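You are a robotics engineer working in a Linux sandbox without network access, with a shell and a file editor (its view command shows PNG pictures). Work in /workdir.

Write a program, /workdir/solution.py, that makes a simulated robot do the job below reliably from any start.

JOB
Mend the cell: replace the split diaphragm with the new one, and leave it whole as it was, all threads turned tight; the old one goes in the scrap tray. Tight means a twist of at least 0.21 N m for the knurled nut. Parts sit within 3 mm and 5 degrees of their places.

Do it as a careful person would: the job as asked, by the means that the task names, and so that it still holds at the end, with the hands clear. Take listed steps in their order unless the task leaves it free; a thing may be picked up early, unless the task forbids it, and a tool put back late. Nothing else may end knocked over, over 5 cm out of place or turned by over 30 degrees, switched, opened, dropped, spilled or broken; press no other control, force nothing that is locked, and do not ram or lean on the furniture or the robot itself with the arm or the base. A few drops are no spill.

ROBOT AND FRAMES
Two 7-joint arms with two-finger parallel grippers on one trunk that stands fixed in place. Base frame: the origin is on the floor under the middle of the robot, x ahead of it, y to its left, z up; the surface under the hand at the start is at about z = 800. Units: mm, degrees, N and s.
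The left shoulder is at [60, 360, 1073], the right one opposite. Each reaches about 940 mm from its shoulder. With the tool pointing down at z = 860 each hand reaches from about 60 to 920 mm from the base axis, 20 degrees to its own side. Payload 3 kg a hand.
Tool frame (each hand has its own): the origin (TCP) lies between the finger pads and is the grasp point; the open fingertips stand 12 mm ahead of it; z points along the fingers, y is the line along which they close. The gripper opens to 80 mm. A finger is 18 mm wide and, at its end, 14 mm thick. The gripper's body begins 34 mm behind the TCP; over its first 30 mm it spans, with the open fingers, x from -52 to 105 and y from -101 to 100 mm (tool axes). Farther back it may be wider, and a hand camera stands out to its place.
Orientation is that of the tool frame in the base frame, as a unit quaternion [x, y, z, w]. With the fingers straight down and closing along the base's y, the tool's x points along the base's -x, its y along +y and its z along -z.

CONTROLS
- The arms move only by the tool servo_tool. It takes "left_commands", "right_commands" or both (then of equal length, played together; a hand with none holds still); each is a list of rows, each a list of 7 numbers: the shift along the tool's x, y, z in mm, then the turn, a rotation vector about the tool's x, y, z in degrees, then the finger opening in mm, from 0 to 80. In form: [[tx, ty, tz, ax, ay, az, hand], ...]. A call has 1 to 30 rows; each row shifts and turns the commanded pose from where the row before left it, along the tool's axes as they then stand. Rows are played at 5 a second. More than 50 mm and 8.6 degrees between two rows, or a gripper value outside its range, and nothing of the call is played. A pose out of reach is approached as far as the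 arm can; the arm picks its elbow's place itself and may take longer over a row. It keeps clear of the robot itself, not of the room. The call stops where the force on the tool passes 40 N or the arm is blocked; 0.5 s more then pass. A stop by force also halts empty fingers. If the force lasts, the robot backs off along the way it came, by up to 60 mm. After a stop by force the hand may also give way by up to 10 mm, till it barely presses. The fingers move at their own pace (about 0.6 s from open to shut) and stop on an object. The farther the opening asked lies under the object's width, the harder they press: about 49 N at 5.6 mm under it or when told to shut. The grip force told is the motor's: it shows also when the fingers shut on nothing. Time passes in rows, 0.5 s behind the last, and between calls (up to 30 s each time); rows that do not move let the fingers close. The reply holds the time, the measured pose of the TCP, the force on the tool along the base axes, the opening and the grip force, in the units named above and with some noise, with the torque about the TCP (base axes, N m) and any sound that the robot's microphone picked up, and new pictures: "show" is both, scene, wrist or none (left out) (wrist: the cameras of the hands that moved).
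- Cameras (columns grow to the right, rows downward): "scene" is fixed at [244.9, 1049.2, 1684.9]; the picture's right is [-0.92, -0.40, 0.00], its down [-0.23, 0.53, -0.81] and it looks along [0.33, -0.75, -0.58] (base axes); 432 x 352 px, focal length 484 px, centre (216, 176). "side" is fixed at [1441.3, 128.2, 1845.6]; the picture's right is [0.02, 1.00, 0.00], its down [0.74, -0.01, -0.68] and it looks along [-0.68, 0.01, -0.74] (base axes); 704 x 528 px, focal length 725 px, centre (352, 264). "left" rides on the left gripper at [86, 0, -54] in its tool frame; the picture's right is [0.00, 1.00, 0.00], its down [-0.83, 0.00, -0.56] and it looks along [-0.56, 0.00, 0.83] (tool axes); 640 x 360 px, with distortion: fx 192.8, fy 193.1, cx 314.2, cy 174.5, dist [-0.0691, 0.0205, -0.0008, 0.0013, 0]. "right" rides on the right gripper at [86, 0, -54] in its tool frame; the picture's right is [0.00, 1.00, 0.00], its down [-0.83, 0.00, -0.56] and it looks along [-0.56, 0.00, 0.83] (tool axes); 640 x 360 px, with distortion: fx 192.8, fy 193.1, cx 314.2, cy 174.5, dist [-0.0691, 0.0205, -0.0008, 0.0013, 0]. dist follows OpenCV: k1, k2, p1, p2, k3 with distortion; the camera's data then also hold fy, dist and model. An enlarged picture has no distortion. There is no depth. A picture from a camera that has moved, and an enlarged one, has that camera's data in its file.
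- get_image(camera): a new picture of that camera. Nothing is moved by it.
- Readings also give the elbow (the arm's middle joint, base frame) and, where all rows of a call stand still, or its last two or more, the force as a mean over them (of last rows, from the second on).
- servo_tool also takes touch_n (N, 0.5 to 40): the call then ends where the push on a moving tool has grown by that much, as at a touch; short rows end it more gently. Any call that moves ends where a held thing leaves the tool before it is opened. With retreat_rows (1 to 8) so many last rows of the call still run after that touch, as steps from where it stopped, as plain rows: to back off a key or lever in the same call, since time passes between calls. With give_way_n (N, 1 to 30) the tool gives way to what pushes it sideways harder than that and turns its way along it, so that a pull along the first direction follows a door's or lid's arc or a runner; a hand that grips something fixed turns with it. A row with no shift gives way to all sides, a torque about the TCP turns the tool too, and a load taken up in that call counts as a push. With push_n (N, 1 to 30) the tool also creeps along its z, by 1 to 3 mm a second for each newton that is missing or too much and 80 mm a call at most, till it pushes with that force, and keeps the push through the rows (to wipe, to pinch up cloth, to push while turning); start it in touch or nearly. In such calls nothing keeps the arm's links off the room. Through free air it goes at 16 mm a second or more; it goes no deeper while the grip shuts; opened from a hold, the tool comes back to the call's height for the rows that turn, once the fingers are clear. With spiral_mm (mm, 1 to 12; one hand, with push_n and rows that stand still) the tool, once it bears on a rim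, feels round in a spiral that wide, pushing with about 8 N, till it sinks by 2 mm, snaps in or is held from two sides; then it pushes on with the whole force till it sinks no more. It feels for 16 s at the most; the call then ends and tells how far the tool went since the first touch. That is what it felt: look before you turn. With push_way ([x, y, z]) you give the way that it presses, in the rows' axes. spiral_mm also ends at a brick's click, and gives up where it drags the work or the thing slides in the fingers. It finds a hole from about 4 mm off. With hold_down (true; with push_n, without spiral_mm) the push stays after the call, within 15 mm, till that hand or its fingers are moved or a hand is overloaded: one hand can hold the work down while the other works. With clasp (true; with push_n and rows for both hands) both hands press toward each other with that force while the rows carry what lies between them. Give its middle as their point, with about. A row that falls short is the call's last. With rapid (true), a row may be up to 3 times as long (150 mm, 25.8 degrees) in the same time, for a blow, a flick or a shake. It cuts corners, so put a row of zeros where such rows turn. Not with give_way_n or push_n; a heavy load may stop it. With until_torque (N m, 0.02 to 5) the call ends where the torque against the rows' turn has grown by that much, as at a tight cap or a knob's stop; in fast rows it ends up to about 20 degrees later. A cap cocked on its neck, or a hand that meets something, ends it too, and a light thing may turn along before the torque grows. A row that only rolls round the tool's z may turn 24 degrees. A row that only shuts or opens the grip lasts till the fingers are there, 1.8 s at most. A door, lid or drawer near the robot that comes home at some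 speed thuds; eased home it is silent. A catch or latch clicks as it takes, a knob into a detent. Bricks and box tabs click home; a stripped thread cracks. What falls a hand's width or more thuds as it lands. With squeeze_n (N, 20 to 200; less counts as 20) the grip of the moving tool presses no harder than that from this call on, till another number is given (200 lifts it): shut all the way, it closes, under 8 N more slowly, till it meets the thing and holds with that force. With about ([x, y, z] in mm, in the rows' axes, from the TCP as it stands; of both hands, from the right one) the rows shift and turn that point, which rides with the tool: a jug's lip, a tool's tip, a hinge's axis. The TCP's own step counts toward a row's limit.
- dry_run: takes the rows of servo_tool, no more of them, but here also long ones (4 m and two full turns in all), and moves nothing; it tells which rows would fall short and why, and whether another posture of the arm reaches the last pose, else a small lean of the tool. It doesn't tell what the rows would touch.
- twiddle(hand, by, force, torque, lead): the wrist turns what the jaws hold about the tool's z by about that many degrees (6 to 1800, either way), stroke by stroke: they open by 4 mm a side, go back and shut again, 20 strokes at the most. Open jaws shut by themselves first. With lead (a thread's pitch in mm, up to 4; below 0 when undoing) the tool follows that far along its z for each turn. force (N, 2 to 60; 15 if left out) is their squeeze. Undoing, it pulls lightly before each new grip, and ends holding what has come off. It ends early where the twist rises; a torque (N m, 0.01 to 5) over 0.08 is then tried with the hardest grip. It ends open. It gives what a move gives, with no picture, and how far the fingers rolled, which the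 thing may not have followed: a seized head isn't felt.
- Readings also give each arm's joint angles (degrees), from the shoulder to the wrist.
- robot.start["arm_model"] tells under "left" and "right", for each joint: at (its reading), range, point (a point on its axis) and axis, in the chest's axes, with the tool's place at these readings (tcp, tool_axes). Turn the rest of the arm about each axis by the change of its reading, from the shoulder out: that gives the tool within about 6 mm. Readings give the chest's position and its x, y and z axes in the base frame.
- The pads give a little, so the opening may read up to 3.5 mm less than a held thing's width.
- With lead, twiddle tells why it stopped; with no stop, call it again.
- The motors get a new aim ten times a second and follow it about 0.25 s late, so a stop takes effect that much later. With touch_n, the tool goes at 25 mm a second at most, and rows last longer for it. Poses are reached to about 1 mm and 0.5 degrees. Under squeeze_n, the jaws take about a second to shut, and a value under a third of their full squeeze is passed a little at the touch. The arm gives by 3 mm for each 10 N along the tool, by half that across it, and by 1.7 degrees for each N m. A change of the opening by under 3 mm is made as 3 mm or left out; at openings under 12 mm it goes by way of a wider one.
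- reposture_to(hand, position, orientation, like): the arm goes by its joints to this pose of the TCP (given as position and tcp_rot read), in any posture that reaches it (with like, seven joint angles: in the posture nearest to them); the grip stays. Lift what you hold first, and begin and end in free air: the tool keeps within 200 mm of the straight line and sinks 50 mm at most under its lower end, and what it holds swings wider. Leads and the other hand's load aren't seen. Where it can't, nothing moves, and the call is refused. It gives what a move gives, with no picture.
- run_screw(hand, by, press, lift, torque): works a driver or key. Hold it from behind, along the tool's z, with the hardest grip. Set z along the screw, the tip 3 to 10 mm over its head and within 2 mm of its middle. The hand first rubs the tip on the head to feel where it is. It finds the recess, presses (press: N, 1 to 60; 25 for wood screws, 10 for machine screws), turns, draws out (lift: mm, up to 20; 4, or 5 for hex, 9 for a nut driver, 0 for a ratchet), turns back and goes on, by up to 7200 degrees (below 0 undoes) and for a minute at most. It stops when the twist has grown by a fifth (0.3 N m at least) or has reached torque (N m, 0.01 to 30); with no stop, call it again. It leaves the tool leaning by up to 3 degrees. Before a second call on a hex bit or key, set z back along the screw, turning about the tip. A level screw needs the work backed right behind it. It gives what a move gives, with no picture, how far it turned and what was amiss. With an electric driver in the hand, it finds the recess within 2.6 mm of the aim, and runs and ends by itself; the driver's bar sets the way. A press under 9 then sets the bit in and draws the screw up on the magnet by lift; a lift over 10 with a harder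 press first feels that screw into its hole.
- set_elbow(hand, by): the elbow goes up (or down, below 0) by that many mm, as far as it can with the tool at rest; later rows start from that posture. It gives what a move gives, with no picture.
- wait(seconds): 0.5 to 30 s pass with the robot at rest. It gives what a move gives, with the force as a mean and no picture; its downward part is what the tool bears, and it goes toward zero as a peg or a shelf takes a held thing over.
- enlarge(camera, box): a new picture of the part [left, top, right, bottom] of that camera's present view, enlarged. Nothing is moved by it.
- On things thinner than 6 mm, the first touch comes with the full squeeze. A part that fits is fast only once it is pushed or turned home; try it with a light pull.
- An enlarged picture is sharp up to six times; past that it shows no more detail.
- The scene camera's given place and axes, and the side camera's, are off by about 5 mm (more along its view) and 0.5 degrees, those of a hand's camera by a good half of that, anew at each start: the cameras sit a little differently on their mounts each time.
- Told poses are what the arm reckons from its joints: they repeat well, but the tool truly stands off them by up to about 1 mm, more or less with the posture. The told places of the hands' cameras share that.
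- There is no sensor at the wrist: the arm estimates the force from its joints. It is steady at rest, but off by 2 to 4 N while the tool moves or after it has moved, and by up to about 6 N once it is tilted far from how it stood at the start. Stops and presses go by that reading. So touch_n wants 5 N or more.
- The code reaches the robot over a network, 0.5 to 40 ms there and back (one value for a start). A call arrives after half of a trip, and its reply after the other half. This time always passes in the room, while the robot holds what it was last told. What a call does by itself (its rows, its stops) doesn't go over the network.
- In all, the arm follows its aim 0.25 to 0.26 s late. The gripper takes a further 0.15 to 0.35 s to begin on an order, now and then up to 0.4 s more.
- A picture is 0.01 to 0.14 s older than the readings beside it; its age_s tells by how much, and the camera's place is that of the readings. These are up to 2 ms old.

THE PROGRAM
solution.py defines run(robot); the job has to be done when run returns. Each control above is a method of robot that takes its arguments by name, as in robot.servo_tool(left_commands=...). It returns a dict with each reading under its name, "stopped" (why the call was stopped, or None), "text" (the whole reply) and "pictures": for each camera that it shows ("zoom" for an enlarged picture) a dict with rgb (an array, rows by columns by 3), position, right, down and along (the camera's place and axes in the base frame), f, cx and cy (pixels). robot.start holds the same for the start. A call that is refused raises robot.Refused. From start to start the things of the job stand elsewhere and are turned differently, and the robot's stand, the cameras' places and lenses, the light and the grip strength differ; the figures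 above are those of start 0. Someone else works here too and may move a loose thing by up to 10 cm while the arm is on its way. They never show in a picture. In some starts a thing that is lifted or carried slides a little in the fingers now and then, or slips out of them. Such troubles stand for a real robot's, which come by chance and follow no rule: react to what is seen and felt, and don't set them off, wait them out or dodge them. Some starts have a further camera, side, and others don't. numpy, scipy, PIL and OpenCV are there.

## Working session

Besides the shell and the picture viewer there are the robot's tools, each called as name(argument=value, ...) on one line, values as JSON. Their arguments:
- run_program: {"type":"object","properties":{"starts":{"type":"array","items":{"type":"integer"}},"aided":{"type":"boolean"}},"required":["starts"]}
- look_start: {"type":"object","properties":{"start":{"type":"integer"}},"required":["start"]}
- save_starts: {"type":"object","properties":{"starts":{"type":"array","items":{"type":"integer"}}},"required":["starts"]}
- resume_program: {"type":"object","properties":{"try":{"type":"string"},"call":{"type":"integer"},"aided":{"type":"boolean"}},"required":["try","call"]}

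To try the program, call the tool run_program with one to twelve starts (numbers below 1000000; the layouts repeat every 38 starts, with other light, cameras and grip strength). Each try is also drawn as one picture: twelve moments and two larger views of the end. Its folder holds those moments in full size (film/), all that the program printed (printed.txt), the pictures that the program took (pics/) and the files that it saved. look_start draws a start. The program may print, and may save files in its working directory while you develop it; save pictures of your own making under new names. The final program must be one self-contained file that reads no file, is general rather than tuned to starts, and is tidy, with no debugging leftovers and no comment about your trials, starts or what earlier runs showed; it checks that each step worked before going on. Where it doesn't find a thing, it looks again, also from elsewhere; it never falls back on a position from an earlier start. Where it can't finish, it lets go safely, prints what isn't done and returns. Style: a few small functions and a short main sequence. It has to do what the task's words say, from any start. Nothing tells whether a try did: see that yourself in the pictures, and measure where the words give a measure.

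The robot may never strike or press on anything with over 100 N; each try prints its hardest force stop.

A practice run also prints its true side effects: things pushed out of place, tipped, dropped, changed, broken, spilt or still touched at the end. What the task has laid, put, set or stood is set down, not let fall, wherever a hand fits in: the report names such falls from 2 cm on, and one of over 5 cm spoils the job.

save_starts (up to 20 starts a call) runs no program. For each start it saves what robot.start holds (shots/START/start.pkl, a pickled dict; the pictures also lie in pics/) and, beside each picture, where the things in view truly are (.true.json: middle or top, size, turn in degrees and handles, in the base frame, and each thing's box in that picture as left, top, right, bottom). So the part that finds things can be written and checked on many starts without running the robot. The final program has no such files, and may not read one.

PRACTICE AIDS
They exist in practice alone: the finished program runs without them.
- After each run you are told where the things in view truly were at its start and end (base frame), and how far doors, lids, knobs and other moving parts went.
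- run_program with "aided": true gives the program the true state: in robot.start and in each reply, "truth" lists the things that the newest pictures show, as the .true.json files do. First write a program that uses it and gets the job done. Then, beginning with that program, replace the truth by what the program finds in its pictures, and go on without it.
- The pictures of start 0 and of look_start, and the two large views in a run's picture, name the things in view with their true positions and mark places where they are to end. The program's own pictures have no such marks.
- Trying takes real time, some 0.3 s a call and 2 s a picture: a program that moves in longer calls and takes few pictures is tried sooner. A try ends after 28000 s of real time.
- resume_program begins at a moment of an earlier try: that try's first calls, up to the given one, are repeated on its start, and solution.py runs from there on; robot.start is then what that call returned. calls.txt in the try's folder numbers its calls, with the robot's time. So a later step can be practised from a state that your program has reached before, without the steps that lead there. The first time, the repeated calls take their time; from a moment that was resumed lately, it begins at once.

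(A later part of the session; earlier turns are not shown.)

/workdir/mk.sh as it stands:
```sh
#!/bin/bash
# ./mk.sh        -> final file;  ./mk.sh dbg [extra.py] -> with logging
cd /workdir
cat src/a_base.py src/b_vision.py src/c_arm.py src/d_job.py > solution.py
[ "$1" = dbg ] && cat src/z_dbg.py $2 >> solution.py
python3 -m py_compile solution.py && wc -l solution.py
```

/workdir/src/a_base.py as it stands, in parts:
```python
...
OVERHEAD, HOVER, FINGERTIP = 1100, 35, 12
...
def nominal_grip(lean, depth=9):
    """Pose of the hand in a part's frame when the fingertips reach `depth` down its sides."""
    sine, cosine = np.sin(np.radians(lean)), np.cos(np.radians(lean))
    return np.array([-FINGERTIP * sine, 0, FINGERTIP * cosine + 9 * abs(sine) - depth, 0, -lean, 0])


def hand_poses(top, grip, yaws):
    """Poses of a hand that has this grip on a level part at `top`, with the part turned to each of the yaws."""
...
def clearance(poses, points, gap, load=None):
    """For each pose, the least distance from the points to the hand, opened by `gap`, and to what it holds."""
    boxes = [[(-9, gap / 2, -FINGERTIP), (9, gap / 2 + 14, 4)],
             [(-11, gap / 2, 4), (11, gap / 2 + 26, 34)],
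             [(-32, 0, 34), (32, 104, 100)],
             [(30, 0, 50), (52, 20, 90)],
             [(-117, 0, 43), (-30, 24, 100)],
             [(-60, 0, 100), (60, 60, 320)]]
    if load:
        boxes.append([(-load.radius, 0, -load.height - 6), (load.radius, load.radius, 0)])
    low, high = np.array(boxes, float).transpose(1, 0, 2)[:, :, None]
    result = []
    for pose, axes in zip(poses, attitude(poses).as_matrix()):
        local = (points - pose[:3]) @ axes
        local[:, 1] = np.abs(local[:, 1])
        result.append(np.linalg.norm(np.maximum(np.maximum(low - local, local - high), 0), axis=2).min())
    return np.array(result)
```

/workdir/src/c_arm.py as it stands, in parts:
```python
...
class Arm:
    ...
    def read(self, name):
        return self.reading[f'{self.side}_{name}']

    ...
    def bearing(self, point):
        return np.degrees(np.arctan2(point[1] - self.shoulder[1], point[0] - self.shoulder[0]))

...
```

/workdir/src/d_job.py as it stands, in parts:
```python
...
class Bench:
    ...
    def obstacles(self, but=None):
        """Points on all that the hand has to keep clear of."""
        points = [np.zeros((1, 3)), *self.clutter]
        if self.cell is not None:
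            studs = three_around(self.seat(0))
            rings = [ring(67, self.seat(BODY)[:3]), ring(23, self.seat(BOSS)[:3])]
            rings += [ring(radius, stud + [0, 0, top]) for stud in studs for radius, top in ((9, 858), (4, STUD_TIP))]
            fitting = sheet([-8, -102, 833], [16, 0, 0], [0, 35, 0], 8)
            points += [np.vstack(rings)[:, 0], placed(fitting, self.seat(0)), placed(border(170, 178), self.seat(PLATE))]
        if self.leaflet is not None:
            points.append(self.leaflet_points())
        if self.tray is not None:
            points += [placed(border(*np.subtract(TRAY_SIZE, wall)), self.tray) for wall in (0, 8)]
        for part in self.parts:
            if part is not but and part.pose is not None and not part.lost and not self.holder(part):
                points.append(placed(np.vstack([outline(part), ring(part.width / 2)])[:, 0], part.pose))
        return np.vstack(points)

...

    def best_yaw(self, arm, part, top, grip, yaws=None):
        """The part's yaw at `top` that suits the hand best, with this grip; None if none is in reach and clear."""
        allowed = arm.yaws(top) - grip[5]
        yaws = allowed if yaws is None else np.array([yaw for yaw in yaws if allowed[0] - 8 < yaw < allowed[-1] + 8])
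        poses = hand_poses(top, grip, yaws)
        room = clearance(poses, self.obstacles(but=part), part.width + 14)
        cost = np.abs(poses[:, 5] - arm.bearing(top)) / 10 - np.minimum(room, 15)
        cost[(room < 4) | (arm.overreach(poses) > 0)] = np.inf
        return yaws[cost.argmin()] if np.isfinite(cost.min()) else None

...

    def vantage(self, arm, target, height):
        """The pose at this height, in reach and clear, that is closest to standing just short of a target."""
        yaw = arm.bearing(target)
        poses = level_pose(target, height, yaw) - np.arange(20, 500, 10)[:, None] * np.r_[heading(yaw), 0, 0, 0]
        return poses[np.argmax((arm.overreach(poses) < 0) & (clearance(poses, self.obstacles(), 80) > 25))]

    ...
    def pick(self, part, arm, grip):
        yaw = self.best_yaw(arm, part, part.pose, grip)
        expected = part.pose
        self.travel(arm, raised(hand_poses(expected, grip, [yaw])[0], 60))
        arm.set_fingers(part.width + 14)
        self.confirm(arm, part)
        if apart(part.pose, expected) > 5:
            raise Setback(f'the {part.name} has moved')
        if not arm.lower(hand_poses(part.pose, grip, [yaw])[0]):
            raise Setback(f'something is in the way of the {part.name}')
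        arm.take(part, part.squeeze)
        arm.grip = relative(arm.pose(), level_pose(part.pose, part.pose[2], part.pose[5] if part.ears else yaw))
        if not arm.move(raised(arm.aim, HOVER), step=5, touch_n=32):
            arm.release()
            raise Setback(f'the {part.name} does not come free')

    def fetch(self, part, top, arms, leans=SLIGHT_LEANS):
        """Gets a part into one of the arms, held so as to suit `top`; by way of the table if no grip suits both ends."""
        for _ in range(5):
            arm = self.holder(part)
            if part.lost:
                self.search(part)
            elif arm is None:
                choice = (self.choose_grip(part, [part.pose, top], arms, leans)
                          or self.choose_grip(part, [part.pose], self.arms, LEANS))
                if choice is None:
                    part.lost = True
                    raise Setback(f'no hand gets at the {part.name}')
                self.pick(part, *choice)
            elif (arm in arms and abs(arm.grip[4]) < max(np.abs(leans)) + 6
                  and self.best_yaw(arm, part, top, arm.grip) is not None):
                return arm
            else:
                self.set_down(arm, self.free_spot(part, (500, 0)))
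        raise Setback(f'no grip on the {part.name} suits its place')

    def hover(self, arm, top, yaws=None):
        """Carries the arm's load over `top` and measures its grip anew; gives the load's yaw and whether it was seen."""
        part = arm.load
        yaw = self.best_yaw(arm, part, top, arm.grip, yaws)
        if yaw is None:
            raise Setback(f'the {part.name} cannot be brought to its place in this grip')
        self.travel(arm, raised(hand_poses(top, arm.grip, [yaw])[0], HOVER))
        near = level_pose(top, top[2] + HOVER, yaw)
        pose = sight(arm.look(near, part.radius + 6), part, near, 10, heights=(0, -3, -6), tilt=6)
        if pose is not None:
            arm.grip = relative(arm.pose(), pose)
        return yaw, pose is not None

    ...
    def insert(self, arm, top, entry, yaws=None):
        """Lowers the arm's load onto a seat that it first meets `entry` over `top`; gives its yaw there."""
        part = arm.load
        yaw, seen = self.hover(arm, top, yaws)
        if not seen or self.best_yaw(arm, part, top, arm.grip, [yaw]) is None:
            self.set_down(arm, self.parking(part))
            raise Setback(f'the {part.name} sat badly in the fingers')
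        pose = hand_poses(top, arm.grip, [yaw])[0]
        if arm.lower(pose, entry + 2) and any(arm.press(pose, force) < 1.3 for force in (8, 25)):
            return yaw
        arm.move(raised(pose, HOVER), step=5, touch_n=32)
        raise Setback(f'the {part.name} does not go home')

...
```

```bash
cd /workdir && python3 - <<'E'
s=open('src/a_base.py').read()
s=s.replace('''    boxes = [[(-9, gap / 2, -FINGERTIP), (9, gap / 2 + 14, 4)],
             [(-11, gap / 2, 4), (11, gap / 2 + 26, 34)],
''','''    boxes = [[(-9, gap / 2, -FINGERTIP), (9, gap / 2 + 14, 6)],
             [(-10, gap / 2, 6), (10, gap / 2 + 21, 17)],
             [(-11, gap / 2, 17), (11, gap / 2 + 26, 34)],
''')
s=s.replace('''        local[:, 1] = np.abs(local[:, 1])
        result.append(np.linalg.norm(np.maximum(np.maximum(low - local, local - high), 0), axis=2).min())
''','''        local = local[np.abs(local[:, :2]).max(1) < 160]
        local[:, 1] = np.abs(local[:, 1])
        result.append(np.linalg.norm(np.maximum(np.maximum(low - local, local - high), 0), axis=2).min(initial=40))
''')
s=s.replace('the least distance from the points to the hand, opened by `gap`, and to what it holds."""','the distance (40 at most) from the points to the hand, opened by `gap`, and to its load."""')
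open('src/a_base.py','w').write(s)
s=open('src/d_job.py').read()
a=s.index('    def best_yaw('); b=s.index('    def vantage(')
s=s[:a]+'''    def rate(self, arm, part, top, grip, yaws=None):
        """The part's yaw at `top` that suits the hand best with this grip, and its cost: infinite if none will do."""
        allowed = arm.yaws(top) - grip[5]
        yaws = allowed if yaws is None else np.array([yaw for yaw in yaws if allowed[0] - 8 < yaw < allowed[-1] + 8])
        poses = hand_poses(top, grip, yaws)
        room, overreach = clearance(poses, self.obstacles(but=part), part.width + 11), arm.overreach(poses)
        cost = np.abs(poses[:, 5] - arm.bearing(top)) / 30 + 60 / np.clip(room, 1, 20) + (overreach > -8)
        cost[(room < 3) | (overreach > 0)] = np.inf
        return yaws[cost.argmin()], cost.min()

    def suits(self, *arguments):
        return np.isfinite(self.rate(*arguments)[1])

    def choose_grip(self, part, tops, arms, leans):
        """The arm and the grip that best suit the part at all of the tops, or None."""
        choices = [(arm, nominal_grip(lean)) for arm in arms for lean in leans]
        costs = [abs(grip[4]) / 2 + sum(self.rate(arm, part, top, grip)[1] for top in tops) for arm, grip in choices]
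        return choices[np.argmin(costs)] if np.isfinite(min(costs)) else None

'''+s[b:]
s=s.replace("yaw = self.best_yaw(arm, part, part.pose, grip)\n","yaw, _ = self.rate(arm, part, part.pose, grip)\n")
s=s.replace('''            elif (arm in arms and abs(arm.grip[4]) < max(np.abs(leans)) + 6
                  and self.best_yaw(arm, part, top, arm.grip) is not None):''','''            elif arm in arms and abs(arm.grip[4]) < max(np.abs(leans)) + 6 and self.suits(arm, part, top, arm.grip):''')
s=s.replace('''        yaw = self.best_yaw(arm, part, top, arm.grip, yaws)
        if yaw is None:''','''        yaw, cost = self.rate(arm, part, top, arm.grip, yaws)
        if np.isinf(cost):''')
s=s.replace("self.best_yaw(arm, part, top, arm.grip, [yaw]) is None:","not self.suits(arm, part, top, arm.grip, [yaw]):")
s=s.replace("points = [np.zeros((1, 3)), *self.clutter]","points = [np.empty((0, 3)), *self.clutter]")
open('src/d_job.py','w').write(s)
E
python3 mock.py | cut -c1-130; ./mk.sh dbg
```

```text
0 ok t=600 ['spl:l0@12', 'new:l-6@-53'] [] over -0 leaf 20 ('fit the new diaphragm',) [(-150, 140), (-225, 140), (-150, 65), (-60,
1 ok t=615 ['spl:r0@24', 'new:l-6@-41'] [] over -25 leaf 40 ('find the tray and the new diaphragm',) [(-150, 140), (-225, 140), (-
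2 ok t=603 ['spl:l12@-42', 'new:l0@48'] [] over -0 leaf 40 ('find the tray and the new diaphragm',) [(-150, 140), (-225, 140), (-1
3 ok t=616 ['spl:r0@24', 'new:l0@-18'] [] over -8 leaf 11 ('screw a nut on',) [(-150, 140), (-225, 140), (-150, 65), (-60, 230)] 2
4 ok t=616 ['spl:r0@24', 'new:l0@0'] [] over -1 leaf 40 ('find the tray and the new diaphragm',) [(-150, 140), (-225, 140), (-150,
5 ok t=616 ['spl:r0@23', 'new:l0@30'] [] over -1 leaf 40 ('find the tray and the new diaphragm',) [(-150, 140), (-225, 140), (-150
6 ok t=599 ['spl:l0@12', 'new:l0@0'] [] over -1 leaf 40 ('find the tray and the new diaphragm',) [(-150, 140), (-225, 140), (-150,
7 ok t=602 ['spl:l0@12', 'new:l12@0'] [] over -0 leaf 40 ('find the tray and the new diaphragm',) [(-150, 140), (-225, 140), (-150
8 ok t=615 ['spl:r0@18', 'new:l0@36'] [] over -0 leaf 37 ('fit the new diaphragm',) [(-150, 140), (-225, 140), (-150, 65), (-60, 2
9 ok t=697 ['spl:r6@24', 'new:r0@0', 'new:l0@0', 'nut:l5@0'] [(5, 108)] over 4 leaf 40 ('find the tray and the new diaphragm',) [(
10 ok t=617 ['spl:r0@30', 'new:l-12@-186'] [] over -0 leaf 4 ('fit the new diaphragm',) [(-150, 140), (-225, 140), (-150, 65), (-6
11 ok t=617 ['spl:r6@24', 'new:l0@-36'] [] over -0 leaf 12 ('screw a nut on',) [(-150, 140), (-225, 140), (-150, 65), (-60, 230)] 
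12 ok t=599 ['spl:l0@30', 'new:l0@6'] [] over -27 leaf 9 ('screw a nut on',) [(-150, 140), (-225, 140), (-150, 65), (-60, 230)] 2s
13 ok t=640 ['spl:r0@24', 'new:r6@12', 'new:l0@0'] [] over -0 leaf 12 ('screw a nut on',) [(-150, 140), (-225, 140), (-150, 65), (
14 ok t=602 ['spl:l0@18', 'new:l0@0'] [] over -0 leaf 11 ('screw a nut on',) [(-150, 140), (-225, 140), (-150, 215), (-210, 5)] 2s
15 ok t=615 ['spl:r0@24', 'new:l0@24'] [] over -26 leaf 11 ('screw a nut on',) [(-150, 140), (-225, 140), (-150, 65), (-60, 230)] 
16 ok t=603 ['spl:l0@18', 'new:l0@0'] [] over -1 leaf 12 ('screw a nut on',) [(-165, 140), (-90, 155), (-150, 215), (-285, 95)] 3s
17 ok t=602 ['spl:l0@12', 'new:l0@-90'] [] over -1 leaf 11 ('screw a nut on',) [(-150, 140), (-225, 140), (-150, 215), (-210, 5)] 
18 ok t=602 ['spl:l0@24', 'new:l0@-78'] [] over -0 leaf 12 ('screw a nut on',) [(-150, 140), (-225, 140), (-150, 215), (-210, 5)] 
19 ok t=603 ['spl:l0@18', 'new:l-12@-155'] [] over -0 leaf 12 ('screw a nut on',) [(-150, 140), (-225, 140), (-150, 65), (-60, 230
20 ok t=600 ['spl:l12@-48', 'new:l0@84'] [] over -1 leaf 8 ('scrap the split diaphragm',) [(-150, 140), (-225, 140), (-150, 65), (
21 ok t=617 ['spl:r0@24', 'new:l0@0'] [] over -0 leaf 40 ('find the tray and the new diaphragm',) [(-150, 140), (-225, 140), (-150
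22 ok t=600 ['spl:l0@24', 'new:l0@0'] [] over -4 leaf 11 ('screw a nut on',) [(-150, 140), (-225, 140), (-150, 65), (-60, 230)] 3s
23 ok t=601 ['spl:l0@18', 'new:l-12@-77'] [] over -0 leaf 9 ('fit the new diaphragm',) [(-150, 140), (-225, 140), (-150, 215), (-2
24 ok t=600 ['spl:l0@12', 'new:l0@0'] [] over -0 leaf 11 ('screw a nut on',) [(-150, 140), (-225, 140), (-150, 65), (-60, 230)] 2s
25 ok t=601 ['spl:l0@12', 'new:l0@6'] [] over -0 leaf 40 ('find the tray and the new diaphragm',) [(-150, 140), (-225, 140), (-150
26 ok t=615 ['spl:r0@24', 'new:l0@0'] [] over -1 leaf 12 ('screw a nut on',) [(-150, 155), (-225, 140), (-75, 140), (-195, 275)] 3
27 ok t=640 ['spl:r0@30', 'new:r12@54', 'new:l0@0'] [] over -0 leaf 16 ('fit the new diaphragm',) [(-150, 140), (-225, 140), (-150
28 ok t=616 ['spl:r0@18', 'new:l0@0'] [] over -0 leaf 11 ('screw a nut on',) [(-150, 140), (-225, 140), (-150, 215), (-15, 215)] 3
29 ok t=638 ['spl:l0@12', 'spl:r0@0', 'new:l0@-36'] [] over -0 leaf 12 ('screw a nut on',) [(-150, 140), (-225, 140), (-150, 65), 
30 ok t=615 ['spl:r0@18', 'new:l0@24'] [] over 2 leaf 12 ('screw a nut on',) [(-150, 140), (-225, 140), (-150, 65), (-60, 230)] 3s
31 ok t=616 ['spl:r0@24', 'new:l6@12'] [] over -1 leaf 11 ('screw a nut on',) [(-150, 140), (-225, 140), (-150, 65), (-60, 230)] 3
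32 ok t=640 ['spl:l0@24', 'new:r12@36', 'new:l0@0'] [] over -0 leaf 12 ('screw a nut on',) [(-150, 140), (-225, 140), (-150, 65), 
33 ok t=614 ['spl:r0@24', 'new:l0@12'] [] over -11 leaf 28 ('fit the new diaphragm',) [(-150, 140), (-225, 140), (-150, 65), (-60,
34 ok t=602 ['spl:l0@12', 'new:l0@0'] [] over -0 leaf 12 ('screw a nut on',) [(-150, 140), (-225, 140), (-150, 215), (-15, 215)] 2
35 ok t=600 ['spl:l0@12', 'new:l0@90'] [] over -1 leaf 12 ('screw a nut on',) [(-150, 140), (-225, 140), (-150, 65), (-60, 230)] 3
36 ok t=602 ['spl:l0@-23', 'new:l0@18'] [] over -10 leaf 28 ('fit the new diaphragm',) [(-150, 140), (-225, 140), (-150, 215), (-2
37 ok t=674 ['spl:r0@24', 'new:l0@36', 'nut:l8@0'] [(8, 108)] over 2 leaf 20 ('screw a nut on',) [(-150, 140), (-225, 140), (-150,
990 solution.py
```

run_program(starts=[0,9,12], aided=true)

```text
start 0: the program ran to its end; ended at 427 s after 252 calls; force stops 0; side effects: none; picture: runs/011_start0/film.png
truly, at the start (base frame, mm): new diaphragm middle [762.0, 31.0, 805.0], turned 168.0 degrees; clamp flange middle [742.0, 154.0, 869.0], turned -93.0 degrees; knurled nut middle [783.0, 152.0, 876.0], turned -93.0 degrees; knurled nut middle [700.0, 109.0, 876.0], turned -93.0 degrees; knurled nut middle [705.0, 203.0, 876.0], turned -93.0 degrees; split diaphragm middle [729.0, 155.0, 852.0], turned -93.0 degrees; scrap tray top [590.0, -39.0, 803.0], turned 157.0 degrees; scrap tray middle [590.0, -39.0, 815.0], turned 157.0 degrees
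truly, at the end (base frame, mm): new diaphragm middle [762.0, 31.0, 805.0], turned 168.0 degrees; clamp flange middle [682.0, 386.0, 810.0], turned -86.0 degrees; knurled nut middle [580.0, 295.0, 810.0], turned -126.0 degrees; knurled nut middle [579.0, 219.0, 810.0], turned -131.0 degrees; knurled nut middle [504.0, 295.0, 810.0], turned -127.0 degrees; split diaphragm middle [592.0, -38.0, 809.0], turned -149.0 degrees; scrap tray top [591.0, -40.0, 803.0], turned 157.0 degrees; scrap tray middle [591.0, -40.0, 815.0], turned 157.0 degrees; leaflet middle [957.0, 260.0, 933.0], turned -91.0 degrees; retest tray middle [624.0, -486.0, 817.0], turned -95.0 degrees
Trying again: the fingers missed the new diaphragm.
Trying again: the fingers missed the new diaphragm.
Trying again: the fingers missed the new diaphragm.
Trying again: the fingers missed the new diaphragm.
Not done: fit the new diaphragm, and all steps after it (the fingers missed the new diaphragm).

start 9: the program ran to its end; ended at 574 s after 308 calls; force stops 0; side effects: none; picture: runs/011_start9/film.png
truly, at the start (base frame, mm): new diaphragm middle [784.0, -139.0, 805.0], turned 30.0 degrees; clamp flange middle [763.0, 44.0, 869.0], turned -93.0 degrees; knurled nut middle [804.0, 42.0, 876.0], turned -93.0 degrees; knurled nut middle [720.0, -1.0, 876.0], turned -93.0 degrees; knurled nut middle [725.0, 93.0, 876.0], turned -93.0 degrees; split diaphragm middle [750.0, 45.0, 852.0], turned -93.0 degrees; scrap tray top [712.0, -284.0, 803.0], turned -93.0 degrees; scrap tray middle [712.0, -284.0, 815.0], turned -93.0 degrees
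truly, at the end (base frame, mm): new diaphragm middle [736.0, -179.0, 805.0], turned 27.0 degrees; clamp flange middle [551.0, 42.0, 810.0], turned -119.0 degrees; knurled nut middle [600.0, 185.0, 810.0], turned -126.0 degrees; knurled nut middle [524.0, 183.0, 810.0], turned -127.0 degrees; knurled nut middle [601.0, 259.0, 810.0], turned -128.0 degrees; split diaphragm middle [714.0, -284.0, 809.0], turned -92.0 degrees; scrap tray top [712.0, -284.0, 803.0], turned -93.0 degrees; retest tray middle [644.0, -596.0, 817.0], turned -95.0 degrees
truly, parts that move: lab balance tare button slides from 0 (shut) to 2 (open) mm: -0 at the start, -0 to -0 on the way, -0 at the end
Trying again: the fingers missed the new diaphragm.
Trying again: the fingers missed the new diaphragm.
Trying again: the fingers missed the new diaphragm.
Trying again: the fingers missed the new diaphragm.
Not done: fit the new diaphragm, and all steps after it (the fingers missed the new diaphragm).

start 12: the program ran to its end; ended at 463 s after 325 calls; force stops 0; side effects: none; picture: runs/011_start12/film.png
truly, at the start (base frame, mm): new diaphragm middle [667.0, -98.0, 805.0], turned 60.0 degrees; clamp flange middle [645.0, 67.0, 869.0], turned -87.0 degrees; knurled nut middle [686.0, 69.0, 876.0], turned -87.0 degrees; knurled nut middle [607.0, 18.0, 876.0], turned -87.0 degrees; knurled nut middle [603.0, 112.0, 876.0], turned -87.0 degrees; split diaphragm middle [632.0, 66.0, 852.0], turned -87.0 degrees; scrap tray top [506.0, -115.0, 803.0], turned 64.0 degrees; scrap tray middle [506.0, -115.0, 815.0], turned 64.0 degrees; leaflet middle [832.0, 136.0, 933.0], turned -87.0 degrees
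truly, at the end (base frame, mm): new diaphragm middle [667.0, -98.0, 805.0], turned 60.0 degrees; clamp flange middle [356.0, 276.0, 810.0], turned -49.0 degrees; knurled nut middle [481.0, 207.0, 810.0], turned -127.0 degrees; knurled nut middle [481.0, 281.0, 810.0], turned -106.0 degrees; knurled nut middle [421.0, 161.0, 810.0], turned -135.0 degrees; split diaphragm middle [632.0, 66.0, 852.0], turned -87.0 degrees; scrap tray top [506.0, -115.0, 803.0], turned 64.0 degrees; retest tray middle [590.0, -581.0, 817.0], turned -89.0 degrees
Trying again: the split diaphragm is not where it was expected.
Trying again: the split diaphragm is nowhere to be seen.
Trying again: the split diaphragm is nowhere to be seen.
Trying again: the split diaphragm is nowhere to be seen.
Not done: scrap the split diaphragm, and all steps after it (the split diaphragm is nowhere to be seen).
```

```bash
cd /workdir; ls runs/011_start0; grep -v "^ *[0-9.]*   #" runs/011_start0/log.txt | cut -c1-260; grep -A22 "===== fit the new" runs/011_start0/log.txt | cut -c1-260
```

```text
calls.txt
film
film.png
log.txt
pics
printed.txt
solution.py
state_110.pkl
state_117.pkl
state_153.pkl
state_160.pkl
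state_175.pkl
state_18.pkl
state_194.pkl
state_30.pkl
state_67.pkl
state_74.pkl
views.pkl
   0.0 ===== find the cell call None
  18.5 CAL (array([-0.02, -0.51, -0.24, -1.98, -3.54, -1.17]), array([728.99, 154.47, 886.  ,   0.  ,   0.  ,  -3.18])) q 0.89
  30.6 CAL (array([-0.01, -0.51, -0.23, -1.96, -3.31, -1.5 ]), array([728.98, 154.47, 886.  ,   0.  ,   0.  ,  -3.19])) q 0.89
  30.6 ===== find the tray and the new diaphragm call 18
  36.4 SIGHT #25 new diaphragm near [761.98  29.97 811.     0.  ] -> OK [762.85  30.23 810.13   0.18   0.37  -0.  ] q 0.88 [('new diaph', [762.0, 31.0, 805.0], 0)]
  47.7 CAL (array([-0.38, -0.16, -0.06,  0.68,  2.07, -7.8 ]), array([728.99, 154.47, 886.  ,   0.  ,   0.  ,  -3.19])) q 0.96
  47.7 tray [590.21 -38.71 830.     0.     0.   156.5 ] leaflet [862.85 260.15 800.     0.     0.    -1.  ] new [762.85  30.23 810.13   0.18   0.37  -0.  ] level 0.39999999999997726
  47.7 ===== undo a nut call 30
 130.1 ===== lay the nut aside call 67
 133.3 SIGHT #69 nut near [578.98 294.47 855.    -7.18] -> OK [578.73 294.5  852.35   0.04   0.49  -7.18] q 1.00 [('knurled n', [579.0, 295.0, 843.0], 0)]
 139.7 SIGHT #74 nut near [578.98 294.47 820.    -7.18] -> OK [578.5  294.46 820.53  -0.03   0.67  -7.18] q 0.86 [('knurled n', [580.0, 295.0, 810.0], 0)]
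 139.7 ===== undo a nut call 74
 214.4 ===== lay the nut aside call 110
 217.8 SIGHT #112 nut near [503.98 294.47 855.    -8.37] -> OK [503.72 294.5  852.9    0.2    0.33  -8.37] q 1.00 [('knurled n', [504.0, 294.0, 843.0], 0)]
 224.1 SIGHT #117 nut near [503.98 294.47 820.    -8.37] -> OK [502.92 294.24 819.63  -0.1    0.01  -8.37] q 0.81 [('knurled n', [504.0, 295.0, 810.0], 0)]
 224.1 ===== undo a nut call 117
 297.2 ===== lay the nut aside call 153
 300.0 SIGHT #155 nut near [578.98 219.47 855.   -15.13] -> OK [577.89 219.82 852.57   0.82  -2.64 -15.13] q 0.96 [('knurled n', [579.0, 220.0, 843.0], 3)]
 306.6 SIGHT #160 nut near [578.98 219.47 820.   -15.13] -> OK [578.11 218.44 820.09   0.02   0.15 -15.13] q 0.77 [('knurled n', [579.0, 219.0, 810.0], 0)]
 306.6 ===== lift the flange off call 160
 310.7 SIGHT #163 flange near [728.98 154.47 879.    -3.19] -> OK [728.84 154.52 878.98  -0.03  -0.09  -3.28] q 0.84 [('clamp fla', [742.0, 154.0, 869.0], 0)]
 322.4 SIGHT #170 flange near [668.98 384.47 856.     4.2 ] -> OK [668.59 385.15 856.42  -0.04  -0.27   4.22] q 0.81 [('clamp fla', [682.0, 386.0, 846.0], 0)]
 329.0 SIGHT #175 flange near [668.98 384.47 821.     4.2 ] -> OK [668.77 384.84 821.11   0.03  -0.02   4.28] q 0.93 [('clamp fla', [682.0, 386.0, 810.0], 0)]
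 329.0 ===== scrap the split diaphragm call 175
 333.5 SIGHT #178 split diaphragm near [728.98 154.47 858.    -3.19] -> OK [729.12 154.5  857.39  -0.36   0.21  -3.19] q 0.94 [('split dia', [729.0, 155.0, 852.0], 0)]
 348.2 SIGHT #187 split diaphragm near [590.27 -38.65 849.   -60.82] -> OK [590.75 -38.85 848.81  -0.15   0.15 -60.82] q 0.90 [('split dia', [591.0, -38.0, 844.0], 0)]
 354.7 SIGHT #192 split diaphragm near [590.27 -38.65 814.   -60.82] -> OK [591.6  -37.79 814.41  -0.06   0.03 -60.82] q 0.87 [('split dia', [592.0, -38.0, 809.0], 0)]
 357.1 ===== fit the new diaphragm call 194
 360.3 SIGHT #197 new diaphragm near [762.85  30.23 810.13  -0.  ] -> OK [762.4   30.28 810.09  -0.11  -0.07  -0.  ] q 0.84 [('new diaph', [762.0, 31.0, 805.0], 0)]
 373.4 SETBACK the fingers missed the new diaphragm
 375.2 SIGHT #207 new diaphragm near [762.4   30.28 811.     0.  ] -> OK [762.53  30.35 810.49   0.11   0.14  -0.  ] q 0.90 [('new diaph', [762.0, 31.0, 805.0], 0)]
 377.9 SIGHT #210 new diaphragm near [762.53  30.35 810.49  -0.  ] -> OK [762.49  30.4  810.45   0.04   0.19  -0.  ] q 0.88 [('new diaph', [762.0, 31.0, 805.0], 0)]
 389.0 SETBACK the fingers missed the new diaphragm
 391.1 SIGHT #219 new diaphragm near [762.49  30.4  811.     0.  ] -> OK [762.29  30.06 810.23   0.05   0.12  -0.  ] q 0.86 [('new diaph', [762.0, 31.0, 805.0], 0)]
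 393.8 SIGHT #222 new diaphragm near [762.29  30.06 810.23  -0.  ] -> OK [762.33  30.1  810.27  -0.01   0.06  -0.  ] q 0.83 [('new diaph', [762.0, 31.0, 805.0], 0)]
 401.7 SETBACK the fingers missed the new diaphragm
 403.3 SIGHT #231 new diaphragm near [762.33  31.6  811.     0.  ] -> OK [762.02  30.19 810.43   0.09   0.12  -0.  ] q 0.84 [('new diaph', [762.0, 31.0, 805.0], 0)]
 406.2 SIGHT #234 new diaphragm near [762.02  30.19 810.43  -0.  ] -> OK [762.28  30.02 810.28  -0.1   -0.04  -0.  ] q 0.86 [('new diaph', [762.0, 31.0, 805.0], 0)]
 414.0 SETBACK the fingers missed the new diaphragm
 415.8 SIGHT #243 new diaphragm near [762.28  30.02 811.     0.  ] -> OK [762.28  30.12 810.35   0.07   0.08  -0.  ] q 0.81 [('new diaph', [762.0, 31.0, 805.0], 0)]
 418.5 SIGHT #246 new diaphragm near [762.28  30.12 810.35  -0.  ] -> OK [762.21  30.24 810.47   0.13   0.11  -0.  ] q 0.86 [('new diaph', [762.0, 31.0, 805.0], 0)]
 426.3 SETBACK the fingers missed the new diaphragm
 357.1 ===== fit the new diaphragm call 194
 359.2   #195 l 12 {'rapid': True} p [666.5, 2.2, 989.8] F [-1.7, -1.6, -0.8] T [0.33, -0.27, -0.17] o 63.2 0.1 j [164, -74, -91, 77, -74, 95, 3]  ['left hand out of reach, approached as far as the arm can: row 5 (row 5: joint 1 at its end (1 is at the shoulde
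 360.3   #196 l 1 {} p [666.5, 2.2, 989.8] F [-1.2, -1.1, -0.6] T [0.29, -0.23, -0.17] o 68.3 0.0 j [164, -74, -91, 77, -74, 95, 3]  
 360.3 SIGHT #197 new diaphragm near [762.85  30.23 810.13  -0.  ] -> OK [762.4   30.28 810.09  -0.11  -0.07  -0.  ] q 0.84 [('new diaph', [762.0, 31.0, 805.0], 0)]
 363.1   #198 l 11 {'touch_n': 8} p [667.7, -0.6, 942.0] F [-0.6, -1.4, 0.4] T [0.14, -0.21, -0.26] o 68.3 0.0 j [163, -76, -94, 79, -76, 91, 4]  
 366.6   #199 l 30 {'touch_n': 8} p [704.9, 25.5, 887.6] F [-1.1, -1.5, -0.2] T [0.05, -0.13, -0.12] o 68.3 0.1 j [164, -86, -91, 74, -86, 93, -1]  ['left hand out of reach, approached as far as the arm can: row 15 (row 15: joint 1 at its end (1 is at the shou
 367.8   #200 l 3 {'touch_n': 8} p [709.9, 29.8, 879.8] F [-1.1, -1.2, -0.7] T [0.11, -0.09, -0.14] o 68.3 0.1 j [164, -86, -92, 73, -86, 92, -1]  
 368.5   #201 l 18 {'touch_n': 8} p [709.8, 29.8, 879.9] F [-1.4, -1.2, -0.8] T [0.12, -0.12, -0.13] o 68.3 0.1 j [164, -86, -92, 73, -86, 92, -1]  ['left hand out of reach, approached as far as the arm can: row 1 (row 1: joint 1 at its end (1 is at the should
 372.0   #202 l 1 {'squeeze_n': 25} p [709.9, 29.8, 880.0] F [-1.4, -1.0, -0.7] T [0.11, -0.1, -0.13] o 0.0 37.9 j [164, -86, -92, 73, -86, 92, -1]  
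 373.4   #203 l 1 {} p [709.9, 29.8, 880.0] F [-1.3, -1.2, -0.7] T [0.13, -0.11, -0.13] o 68.3 0.0 j [164, -86, -92, 73, -86, 92, -1]  
 373.4 SETBACK the fingers missed the new diaphragm
 374.4   #204 l 1 {} p [709.9, 29.8, 880.0] F [-1.1, -1.2, -0.7] T [0.15, -0.08, -0.12] o 80.0 0.0 j [164, -86, -92, 73, -86, 92, -1]  
 375.2   #205 l 14 {'rapid': True} p [710.6, 32.1, 910.1] F [-0.9, -2.0, -2.6] T [0.25, -0.14, -0.24] o 80.0 0.0 j [164, -83, -92, 73, -83, 93, -1]  ['left hand out of reach, approached as far as the arm can: row 1 (row 1: joint 1 at its end (1 is at the shoul
 375.2 SIGHT #207 new diaphragm near [762.4   30.28 811.     0.  ] -> OK [762.53  30.35 810.49   0.11   0.14  -0.  ] q 0.90 [('new diaph', [762.0, 31.0, 805.0], 0)]
 376.8   #208 l 7 {'rapid': True} p [710.5, 31.9, 910.1] F [-1.0, -2.0, -2.2] T [0.25, -0.13, -0.24] o 80.0 0.0 j [164, -83, -92, 73, -83, 93, -1]  ['left hand out of reach, approached as far as the arm can: row 3 (row 3: joint 1 at its end (1 is at the should
 377.9   #209 l 1 {} p [710.6, 32.0, 910.1] F [-1.2, -2.0, -2.3] T [0.25, -0.15, -0.27] o 70.0 0.0 j [164, -83, -92, 73, -83, 93, -1]  
 377.9 SIGHT #210 new diaphragm near [762.53  30.35 810.49  -0.  ] -> OK [762.49  30.4  810.45   0.04   0.19  -0.  ] q 0.88 [('new diaph', [762.0, 31.0, 805.0], 0)]
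 380.2   #211 l 11 {'touch_n': 8} p [712.4, 31.6, 871.9] F [-1.5, -1.3, 0.0] T [0.25, -0.09, -0.29] o 67.0 0.1 j [164, -91, -88, 72, -91, 94, -1]  ['left hand out of reach, approached as far as the arm can: row 9 (row 9: joint 1 at its end (1 is at the shoulde
 383.7   #212 l 16 {'touch_n': 8} p [740.3, 56.5, 846.6] F [-1.0, -1.9, 0.3] T [0.27, -0.19, -0.15] o 67.0 0.0 j [164, -92, -90, 68, -92, 91, -3]  ['left hand out of reach, approached as far as the arm can: row 15 (row 15: joint 1 at its end (1 is at the shoul
 384.4   #213 l 11 {'touch_n': 8} p [740.8, 56.4, 846.0] F [-0.8, -2.1, 0.6] T [0.32, -0.19, -0.08] o 67.0 0.1 j [164, -92, -90, 68, -92, 91, -4]  ['left hand out of reach, approached as far as the arm can: row 1 (row 1: joint 1 at its end (1 is at the shoulde
 387.7   #214 l 1 {'squeeze_n': 25} p [740.8, 56.4, 846.0] F [-0.9, -2.1, 0.6] T [0.34, -0.19, -0.08] o 0.0 0.0 j [164, -92, -90, 68, -92, 91, -4]  
 389.0   #215 l 1 {} p [740.8, 56.4, 846.0] F [-0.7, -2.2, 0.5] T [0.33, -0.17, -0.07] o 68.0 0.0 j [164, -92, -90, 68, -92, 91, -4]  
 389.0 SETBACK the fingers missed the new diaphragm
```

```bash
cd /workdir && for s in 9 12; do grep -v "^ *[0-9.]*   #" runs/011_start$s/log.txt | cut -c1-230 | head -50; done
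```

```text
   0.0 ===== find the cell call None
  17.2 CAL (array([ 0.08, -0.25, -0.  ,  1.58, -0.75,  5.49]), array([749.91,  44.82, 886.  ,   0.  ,   0.  ,  -3.08])) q 0.88
  29.4 CAL (array([ 0.07, -0.25, -0.  ,  1.55, -0.26,  4.74]), array([749.91,  44.82, 886.  ,   0.  ,   0.  ,  -3.08])) q 0.87
  29.4 ===== find the tray and the new diaphragm call 18
  35.2 SIGHT #25 new diaphragm near [ 784.41 -138.18  811.      0.  ] -> OK [ 785.39 -138.84  810.83    0.26    0.3    -0.  ] q 0.87 [('new diaph', [784.0, -139.0, 805.0], 0)]
  47.1 CAL (array([-0.02,  0.02, -0.18,  3.07,  2.06, -0.46]), array([749.91,  44.81, 886.  ,   0.  ,   0.  ,  -3.08])) q 0.89
  47.1 tray [ 714.02 -283.86  830.      0.      0.     87.27] leaflet [948.16   7.14 800.     0.     0.     3.  ] new [ 785.39 -138.84  810.83    0.26    0.3    -0.  ] level 0.8999999999999773
  47.1 ===== undo a nut call 30
 180.2 ===== lay the nut aside call 115
 183.6 SIGHT #117 nut near [599.91 184.82 855.   -17.98] -> OK [603.27 183.05 853.78  -0.09   0.05 -17.98] q 0.95 [('knurled n', [603.0, 183.0, 844.0], 0)]
 190.2 SIGHT #122 nut near [599.91 184.82 820.   -17.98] -> OK [599.81 185.13 820.66   0.25   0.56 -17.98] q 0.79 [('knurled n', [600.0, 185.0, 810.0], 0)]
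 190.2 ===== undo a nut call 122
 266.4 ===== lay the nut aside call 158
 269.4 SIGHT #160 nut near [599.91 259.82 855.   -10.52] -> OK [598.87 259.77 853.96   0.11  -0.57 -10.52] q 0.99 [('knurled n', [599.0, 260.0, 844.0], 1)]
 276.1 SIGHT #165 nut near [599.91 259.82 820.   -10.52] -> OK [599.38 259.76 822.28   0.14   1.2  -10.52] q 0.81 [('knurled n', [601.0, 259.0, 810.0], 0)]
 276.1 ===== undo a nut call 165
 351.6 ===== lay the nut aside call 201
 354.8 SIGHT #203 nut near [524.91 184.82 855.   -20.65] -> OK [523.33 184.19 854.42  -0.04  -0.07 -20.65] q 0.93 [('knurled n', [523.0, 184.0, 844.0], 0)]
 361.3 SIGHT #208 nut near [524.91 184.82 820.   -20.65] -> OK [522.71 184.28 822.38   0.    -0.06 -20.65] q 0.73 [('knurled n', [524.0, 183.0, 810.0], 0)]
 361.3 ===== lift the flange off call 208
 365.9 SIGHT #211 flange near [749.91  44.82 879.    -3.08] -> OK [749.86  44.69 879.21   0.14   0.08  -3.06] q 0.86 [('clamp fla', [763.0, 44.0, 869.0], 0)]
 377.9 SIGHT #218 flange near [539.91  49.82 856.   -29.4 ] -> OK [540.25  49.23 856.32  -0.08   0.07 -29.3 ] q 0.90 [('clamp fla', [552.0, 43.0, 846.0], 0)]
 384.8 SIGHT #223 flange near [539.91  49.82 821.   -29.4 ] -> OK [540.03  48.67 821.03  -0.01  -0.01 -29.25] q 0.96 [('clamp fla', [551.0, 42.0, 810.0], 0)]
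 384.8 ===== scrap the split diaphragm call 223
 397.7 SIGHT #227 split diaphragm near [749.91  44.82 858.    -3.08] -> OK [749.66  44.76 858.21  -0.52   0.3   -3.08] q 0.84 [('split dia', [750.0, 45.0, 852.0], 0)]
 413.7 SIGHT #236 split diaphragm near [ 713.18 -283.64  849.     54.75] -> OK [ 712.31 -283.38  843.42    0.11    1.8    54.75] q 0.99 [('split dia', [713.0, -284.0, 837.0], 2)]
 420.1 SIGHT #241 split diaphragm near [ 713.18 -283.64  814.     54.75] -> OK [ 713.59 -283.72  814.56   -0.33    0.05   54.75] q 0.91 [('split dia', [714.0, -284.0, 809.0], 0)]
 422.8 ===== fit the new diaphragm call 243
 427.2 SIGHT #246 new diaphragm near [ 785.39 -138.84  810.83   -0.  ] -> OK [ 784.72 -138.7   810.84   -0.21    0.38   -0.  ] q 0.84 [('new diaph', [784.0, -139.0, 805.0], 0)]
 436.2 SETBACK the fingers missed the new diaphragm
 448.0 SIGHT #256 new diaphragm near [ 784.72 -137.2   811.      0.  ] -> OK [ 784.76 -137.87  810.95    0.03    0.02   -0.  ] q 0.87 [('new diaph', [784.0, -138.0, 805.0], 0)]
 460.2 SIGHT #260 new diaphragm near [ 784.76 -137.87  810.95   -0.  ] -> OK [ 784.78 -138.02  810.95   -0.18    0.36    0.  ] q 0.83 [('new diaph', [784.0, -138.0, 805.0], 0)]
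 469.8 SETBACK the fingers missed the new diaphragm
 481.4 SIGHT #270 new diaphragm near [ 780.28 -135.02  811.      0.  ] -> OK [ 784.73 -136.43  810.9    -0.01   -0.05   -0.  ] q 0.84 [('new diaph', [784.0, -137.0, 805.0], 0)]
 493.6 SIGHT #274 new diaphragm near [ 784.73 -136.43  810.9    -0.  ] -> OK [ 784.39 -136.45  811.04   -0.18    0.32   -0.  ] q 0.83 [('new diaph', [784.0, -137.0, 805.0], 0)]
 503.2 SETBACK the fingers missed the new diaphragm
 514.7 SIGHT #284 new diaphragm near [ 784.39 -134.95  811.      0.  ] -> OK [ 784.43 -135.01  810.98    0.     -0.03   -0.  ] q 0.87 [('new diaph', [783.0, -135.0, 805.0], 0)]
 526.9 SIGHT #288 new diaphragm near [ 784.43 -135.01  810.98   -0.  ] -> OK [ 783.17 -135.45  811.27   -0.59    0.3     0.  ] q 0.86 [('new diaph', [783.0, -135.0, 805.0], 0)]
 535.2 SETBACK the fingers missed the new diaphragm
 546.9 SIGHT #298 new diaphragm near [ 780.17 -133.95  811.      0.  ] -> OK [ 783.56 -134.77  810.97    0.      0.06   -0.  ] q 0.87 [('new diaph', [783.0, -135.0, 805.0], 0)]
 559.1 SIGHT #302 new diaphragm near [ 783.56 -134.77  810.97   -0.  ] -> OK [ 782.78 -134.9   811.07   -0.58    0.2    -0.  ] q 0.86 [('new diaph', [783.0, -135.0, 805.0], 0)]
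 568.5 SETBACK the fingers missed the new diaphragm
   0.0 ===== find the cell call None
  17.8 CAL (array([-0.16, -0.22, -0.15, -1.11,  0.03, -0.75]), array([631.47,  66.62, 886.  ,   0.  ,   0.  ,   2.59])) q 0.89
  29.8 CAL (array([-0.16, -0.21, -0.16, -1.12,  0.2 , -1.  ]), array([631.48,  66.62, 886.  ,   0.  ,   0.  ,   2.6 ])) q 0.90
  29.8 ===== find the tray and the new diaphragm call 18
  35.7 SIGHT #25 new diaphragm near [662.98 -93.88 811.     0.  ] -> OK [666.53 -97.92 810.48   0.4    0.59  -0.  ] q 0.87 [('new diaph', [667.0, -98.0, 805.0], 0)]
  47.1 CAL (array([ 0.17, -0.4 , -0.21,  0.06, -3.12,  3.83]), array([631.48,  66.62, 886.  ,   0.  ,   0.  ,   2.6 ])) q 0.91
  47.1 tray [ 505.48 -114.38  830.      0.      0.     63.43] leaflet [735.87 138.18 800.     0.     0.     3.  ] new [666.53 -97.92 810.48   0.4    0.59  -0.  ] level 0.2999999999999545
  47.1 ===== undo a nut call 30
 128.7 ===== lay the nut aside call 67
 132.1 SIGHT #69 nut near [481.48 206.62 855.   -20.01] -> OK [481.31 207.13 855.11  -0.12   0.37 -20.01] q 0.90 [('knurled n', [481.0, 207.0, 845.0], 0)]
 138.1 SIGHT #74 nut near [481.48 206.62 820.   -20.01] -> OK [478.91 207.65 822.86   0.03   0.18 -20.01] q 0.74 [('knurled n', [481.0, 207.0, 810.0], 0)]
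 138.1 ===== undo a nut call 74
 212.1 ===== lay the nut aside call 110
 215.1 SIGHT #112 nut near [421.48 161.62 855.   -28.77] -> OK [420.57 161.66 854.96   0.01   0.42 -28.77] q 0.92 [('knurled n', [421.0, 161.0, 845.0], 0)]
 221.8 SIGHT #117 nut near [421.48 161.62 820.   -28.77] -> OK [420.4  161.24 820.23   0.15   0.05 -28.77] q 0.82 [('knurled n', [421.0, 161.0, 810.0], 0)]
 221.8 ===== undo a nut call 117
 296.0 ===== lay the nut aside call 153
 299.5 SIGHT #155 nut near [481.48 281.62 855.   -10.54] -> OK [480.08 282.15 853.5   -0.05  -0.02 -10.54] q 0.96 [('knurled n', [480.0, 282.0, 843.0], 0)]
 305.9 SIGHT #160 nut near [481.48 281.62 820.   -10.54] -> OK [478.99 282.06 822.89   0.06   0.   -10.54] q 0.74 [('knurled n', [481.0, 281.0, 810.0], 0)]
 305.9 ===== lift the flange off call 160
 310.5 SIGHT #163 flange near [631.48  66.62 879.     2.6 ] -> OK [631.56  66.73 879.14   0.     0.16   2.53] q 0.82 [('clamp fla', [645.0, 67.0, 869.0], 0)]
 323.1 SIGHT #170 flange near [346.48 266.62 856.    41.44] -> OK [346.94 268.19 855.98  -0.33   0.09  41.35] q 0.62 [('clamp fla', [357.0, 276.0, 846.0], 0)]
 329.8 SIGHT #175 flange near [346.48 266.62 821.    41.44] -> OK [345.38 267.37 821.23   0.15   0.11  40.97] q 0.88 [('clamp fla', [356.0, 276.0, 810.0], 0)]
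 329.8 ===== scrap the split diaphragm call 175
 341.1 SIGHT #179 split diaphragm near [631.48  66.62 858.     2.6 ] -> NONE [631.23  66.92 857.6   -0.36  -0.14   2.6 ] q 0.91 [('split dia', [632.0, 66.0, 852.0], 0)]
 341.1 SETBACK the split diaphragm is not where it was expected
 352.0 SIGHT #184 split diaphragm near [563.98 129.62 811.     0.  ] -> NONE [569.56 125.77 811.34   0.    -0.02   0.  ] q 0.36 []
 352.0 SIGHT #185 split diaphragm near [569.98  -0.88 811.     0.  ] -> NONE [575.14   1.19 810.99  -0.01   0.05  -0.  ] q 0.25 []
 352.0 SIGHT #186 split diaphragm near [910.48 -63.88 811.     0.  ] -> NONE [909.89 -62.92 811.09  -0.09   0.06  -0.  ] q 0.22 []
 354.8 SIGHT #189 split diaphragm near [560.98 129.62 811.     0.  ] -> NONE [560.56 127.66 811.     0.03  -0.03   0.  ] q 0.33 []
 354.8 SIGHT #190 split diaphragm near [568.48  -2.38 811.     0.  ] -> NONE [566.28  -1.11 811.21  -0.02  -0.1    0.  ] q 0.29 []
 354.8 SIGHT #191 split diaphragm near [689.98   2.12 811.     0.  ] -> NONE [687.63   2.79 811.36  -0.     0.02   0.  ] q 0.28 []
 358.3 SIGHT #194 split diaphragm near [694.48   2.12 811.     0.  ] -> NONE [691.09  -2.13 810.7   -0.04   0.06  -0.  ] q 0.17 []
 358.3 SIGHT #195 split diaphragm near [568.48 147.62 811.     0.  ] -> NONE [567.51 132.44 810.86  -0.03   0.04  -0.  ] q 0.14 []
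 358.3 SIGHT #196 split diaphragm near [572.98  -3.88 811.     0.  ] -> NONE [574.76   1.32 811.33  -0.01   0.01   0.  ] q 0.20 []
 361.7 SIGHT #199 split diaphragm near [566.98 134.12 811.     0.  ] -> NONE [568.94 133.77 811.41   0.01   0.04   0.  ] q 0.33 []
 361.7 SIGHT #200 split diaphragm near [688.48 137.12 811.     0.  ] -> NONE [685.33 134.6  810.97  -0.05  -0.07   0.  ] q 0.26 []
 361.7 SIGHT #201 split diaphragm near [ 869.98 -111.88  811.      0.  ] -> NONE [ 865.57 -123.1   810.69    0.21   -0.03   -0.  ] q 0.26 []
 366.1 SIGHT #204 split diaphragm near [692.98  -0.88 811.     0.  ] -> NONE [689.68   2.28 810.76   0.03   0.12  -0.  ] q 0.26 []
 366.1 SIGHT #205 split diaphragm near [562.48 126.62 811.     0.  ] -> NONE [562.37 127.12 810.92  -0.02   0.     0.  ] q 0.23 []
 366.1 SIGHT #206 split diaphragm near [569.98  -6.88 811.     0.  ] -> NONE [568.81  -1.93 811.28   0.06  -0.06   0.  ] q 0.22 []
 371.0 SIGHT #209 split diaphragm near [569.98   3.62 811.     0.  ] -> NONE [570.75   3.66 810.8    0.24   0.07  -0.  ] q 0.22 []
 371.0 SIGHT #210 split diaphragm near [686.98  23.12 811.     0.  ] -> NONE [681.47  33.68 811.4   -0.01  -0.19   0.  ] q 0.33 []
 371.0 SIGHT #211 split diaphragm near [560.98 134.12 811.     0.  ] -> NONE [561.25 131.49 810.88   0.    -0.05  -0.  ] q 0.36 []
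 375.3 SIGHT #214 split diaphragm near [700.48   3.62 811.     0.  ] -> NONE [692.11   6.3  811.02   0.     0.01   0.  ] q 0.14 []
 375.3 SIGHT #215 split diaphragm near [689.98 141.62 811.     0.  ] -> NONE [698.07 135.34 811.01  -0.01  -0.     0.  ] q 0.20 []
 375.3 SIGHT #216 split diaphragm near [ 976.48 -119.38  811.      0.  ] -> NONE [ 971.51 -121.87  811.23   -0.15   -0.03    0.  ] q 0.30 []
 375.3 SETBACK the split diaphragm is nowhere to be seen
 379.3 SIGHT #220 split diaphragm near [563.98 129.62 811.     0.  ] -> NONE [569.52 126.39 811.69   0.    -0.08   0.  ] q 0.33 []
 379.3 SIGHT #221 split diaphragm near [569.98  -0.88 811.     0.  ] -> NONE [575.     1.83 811.37   0.02  -0.02   0.  ] q 0.25 []
```

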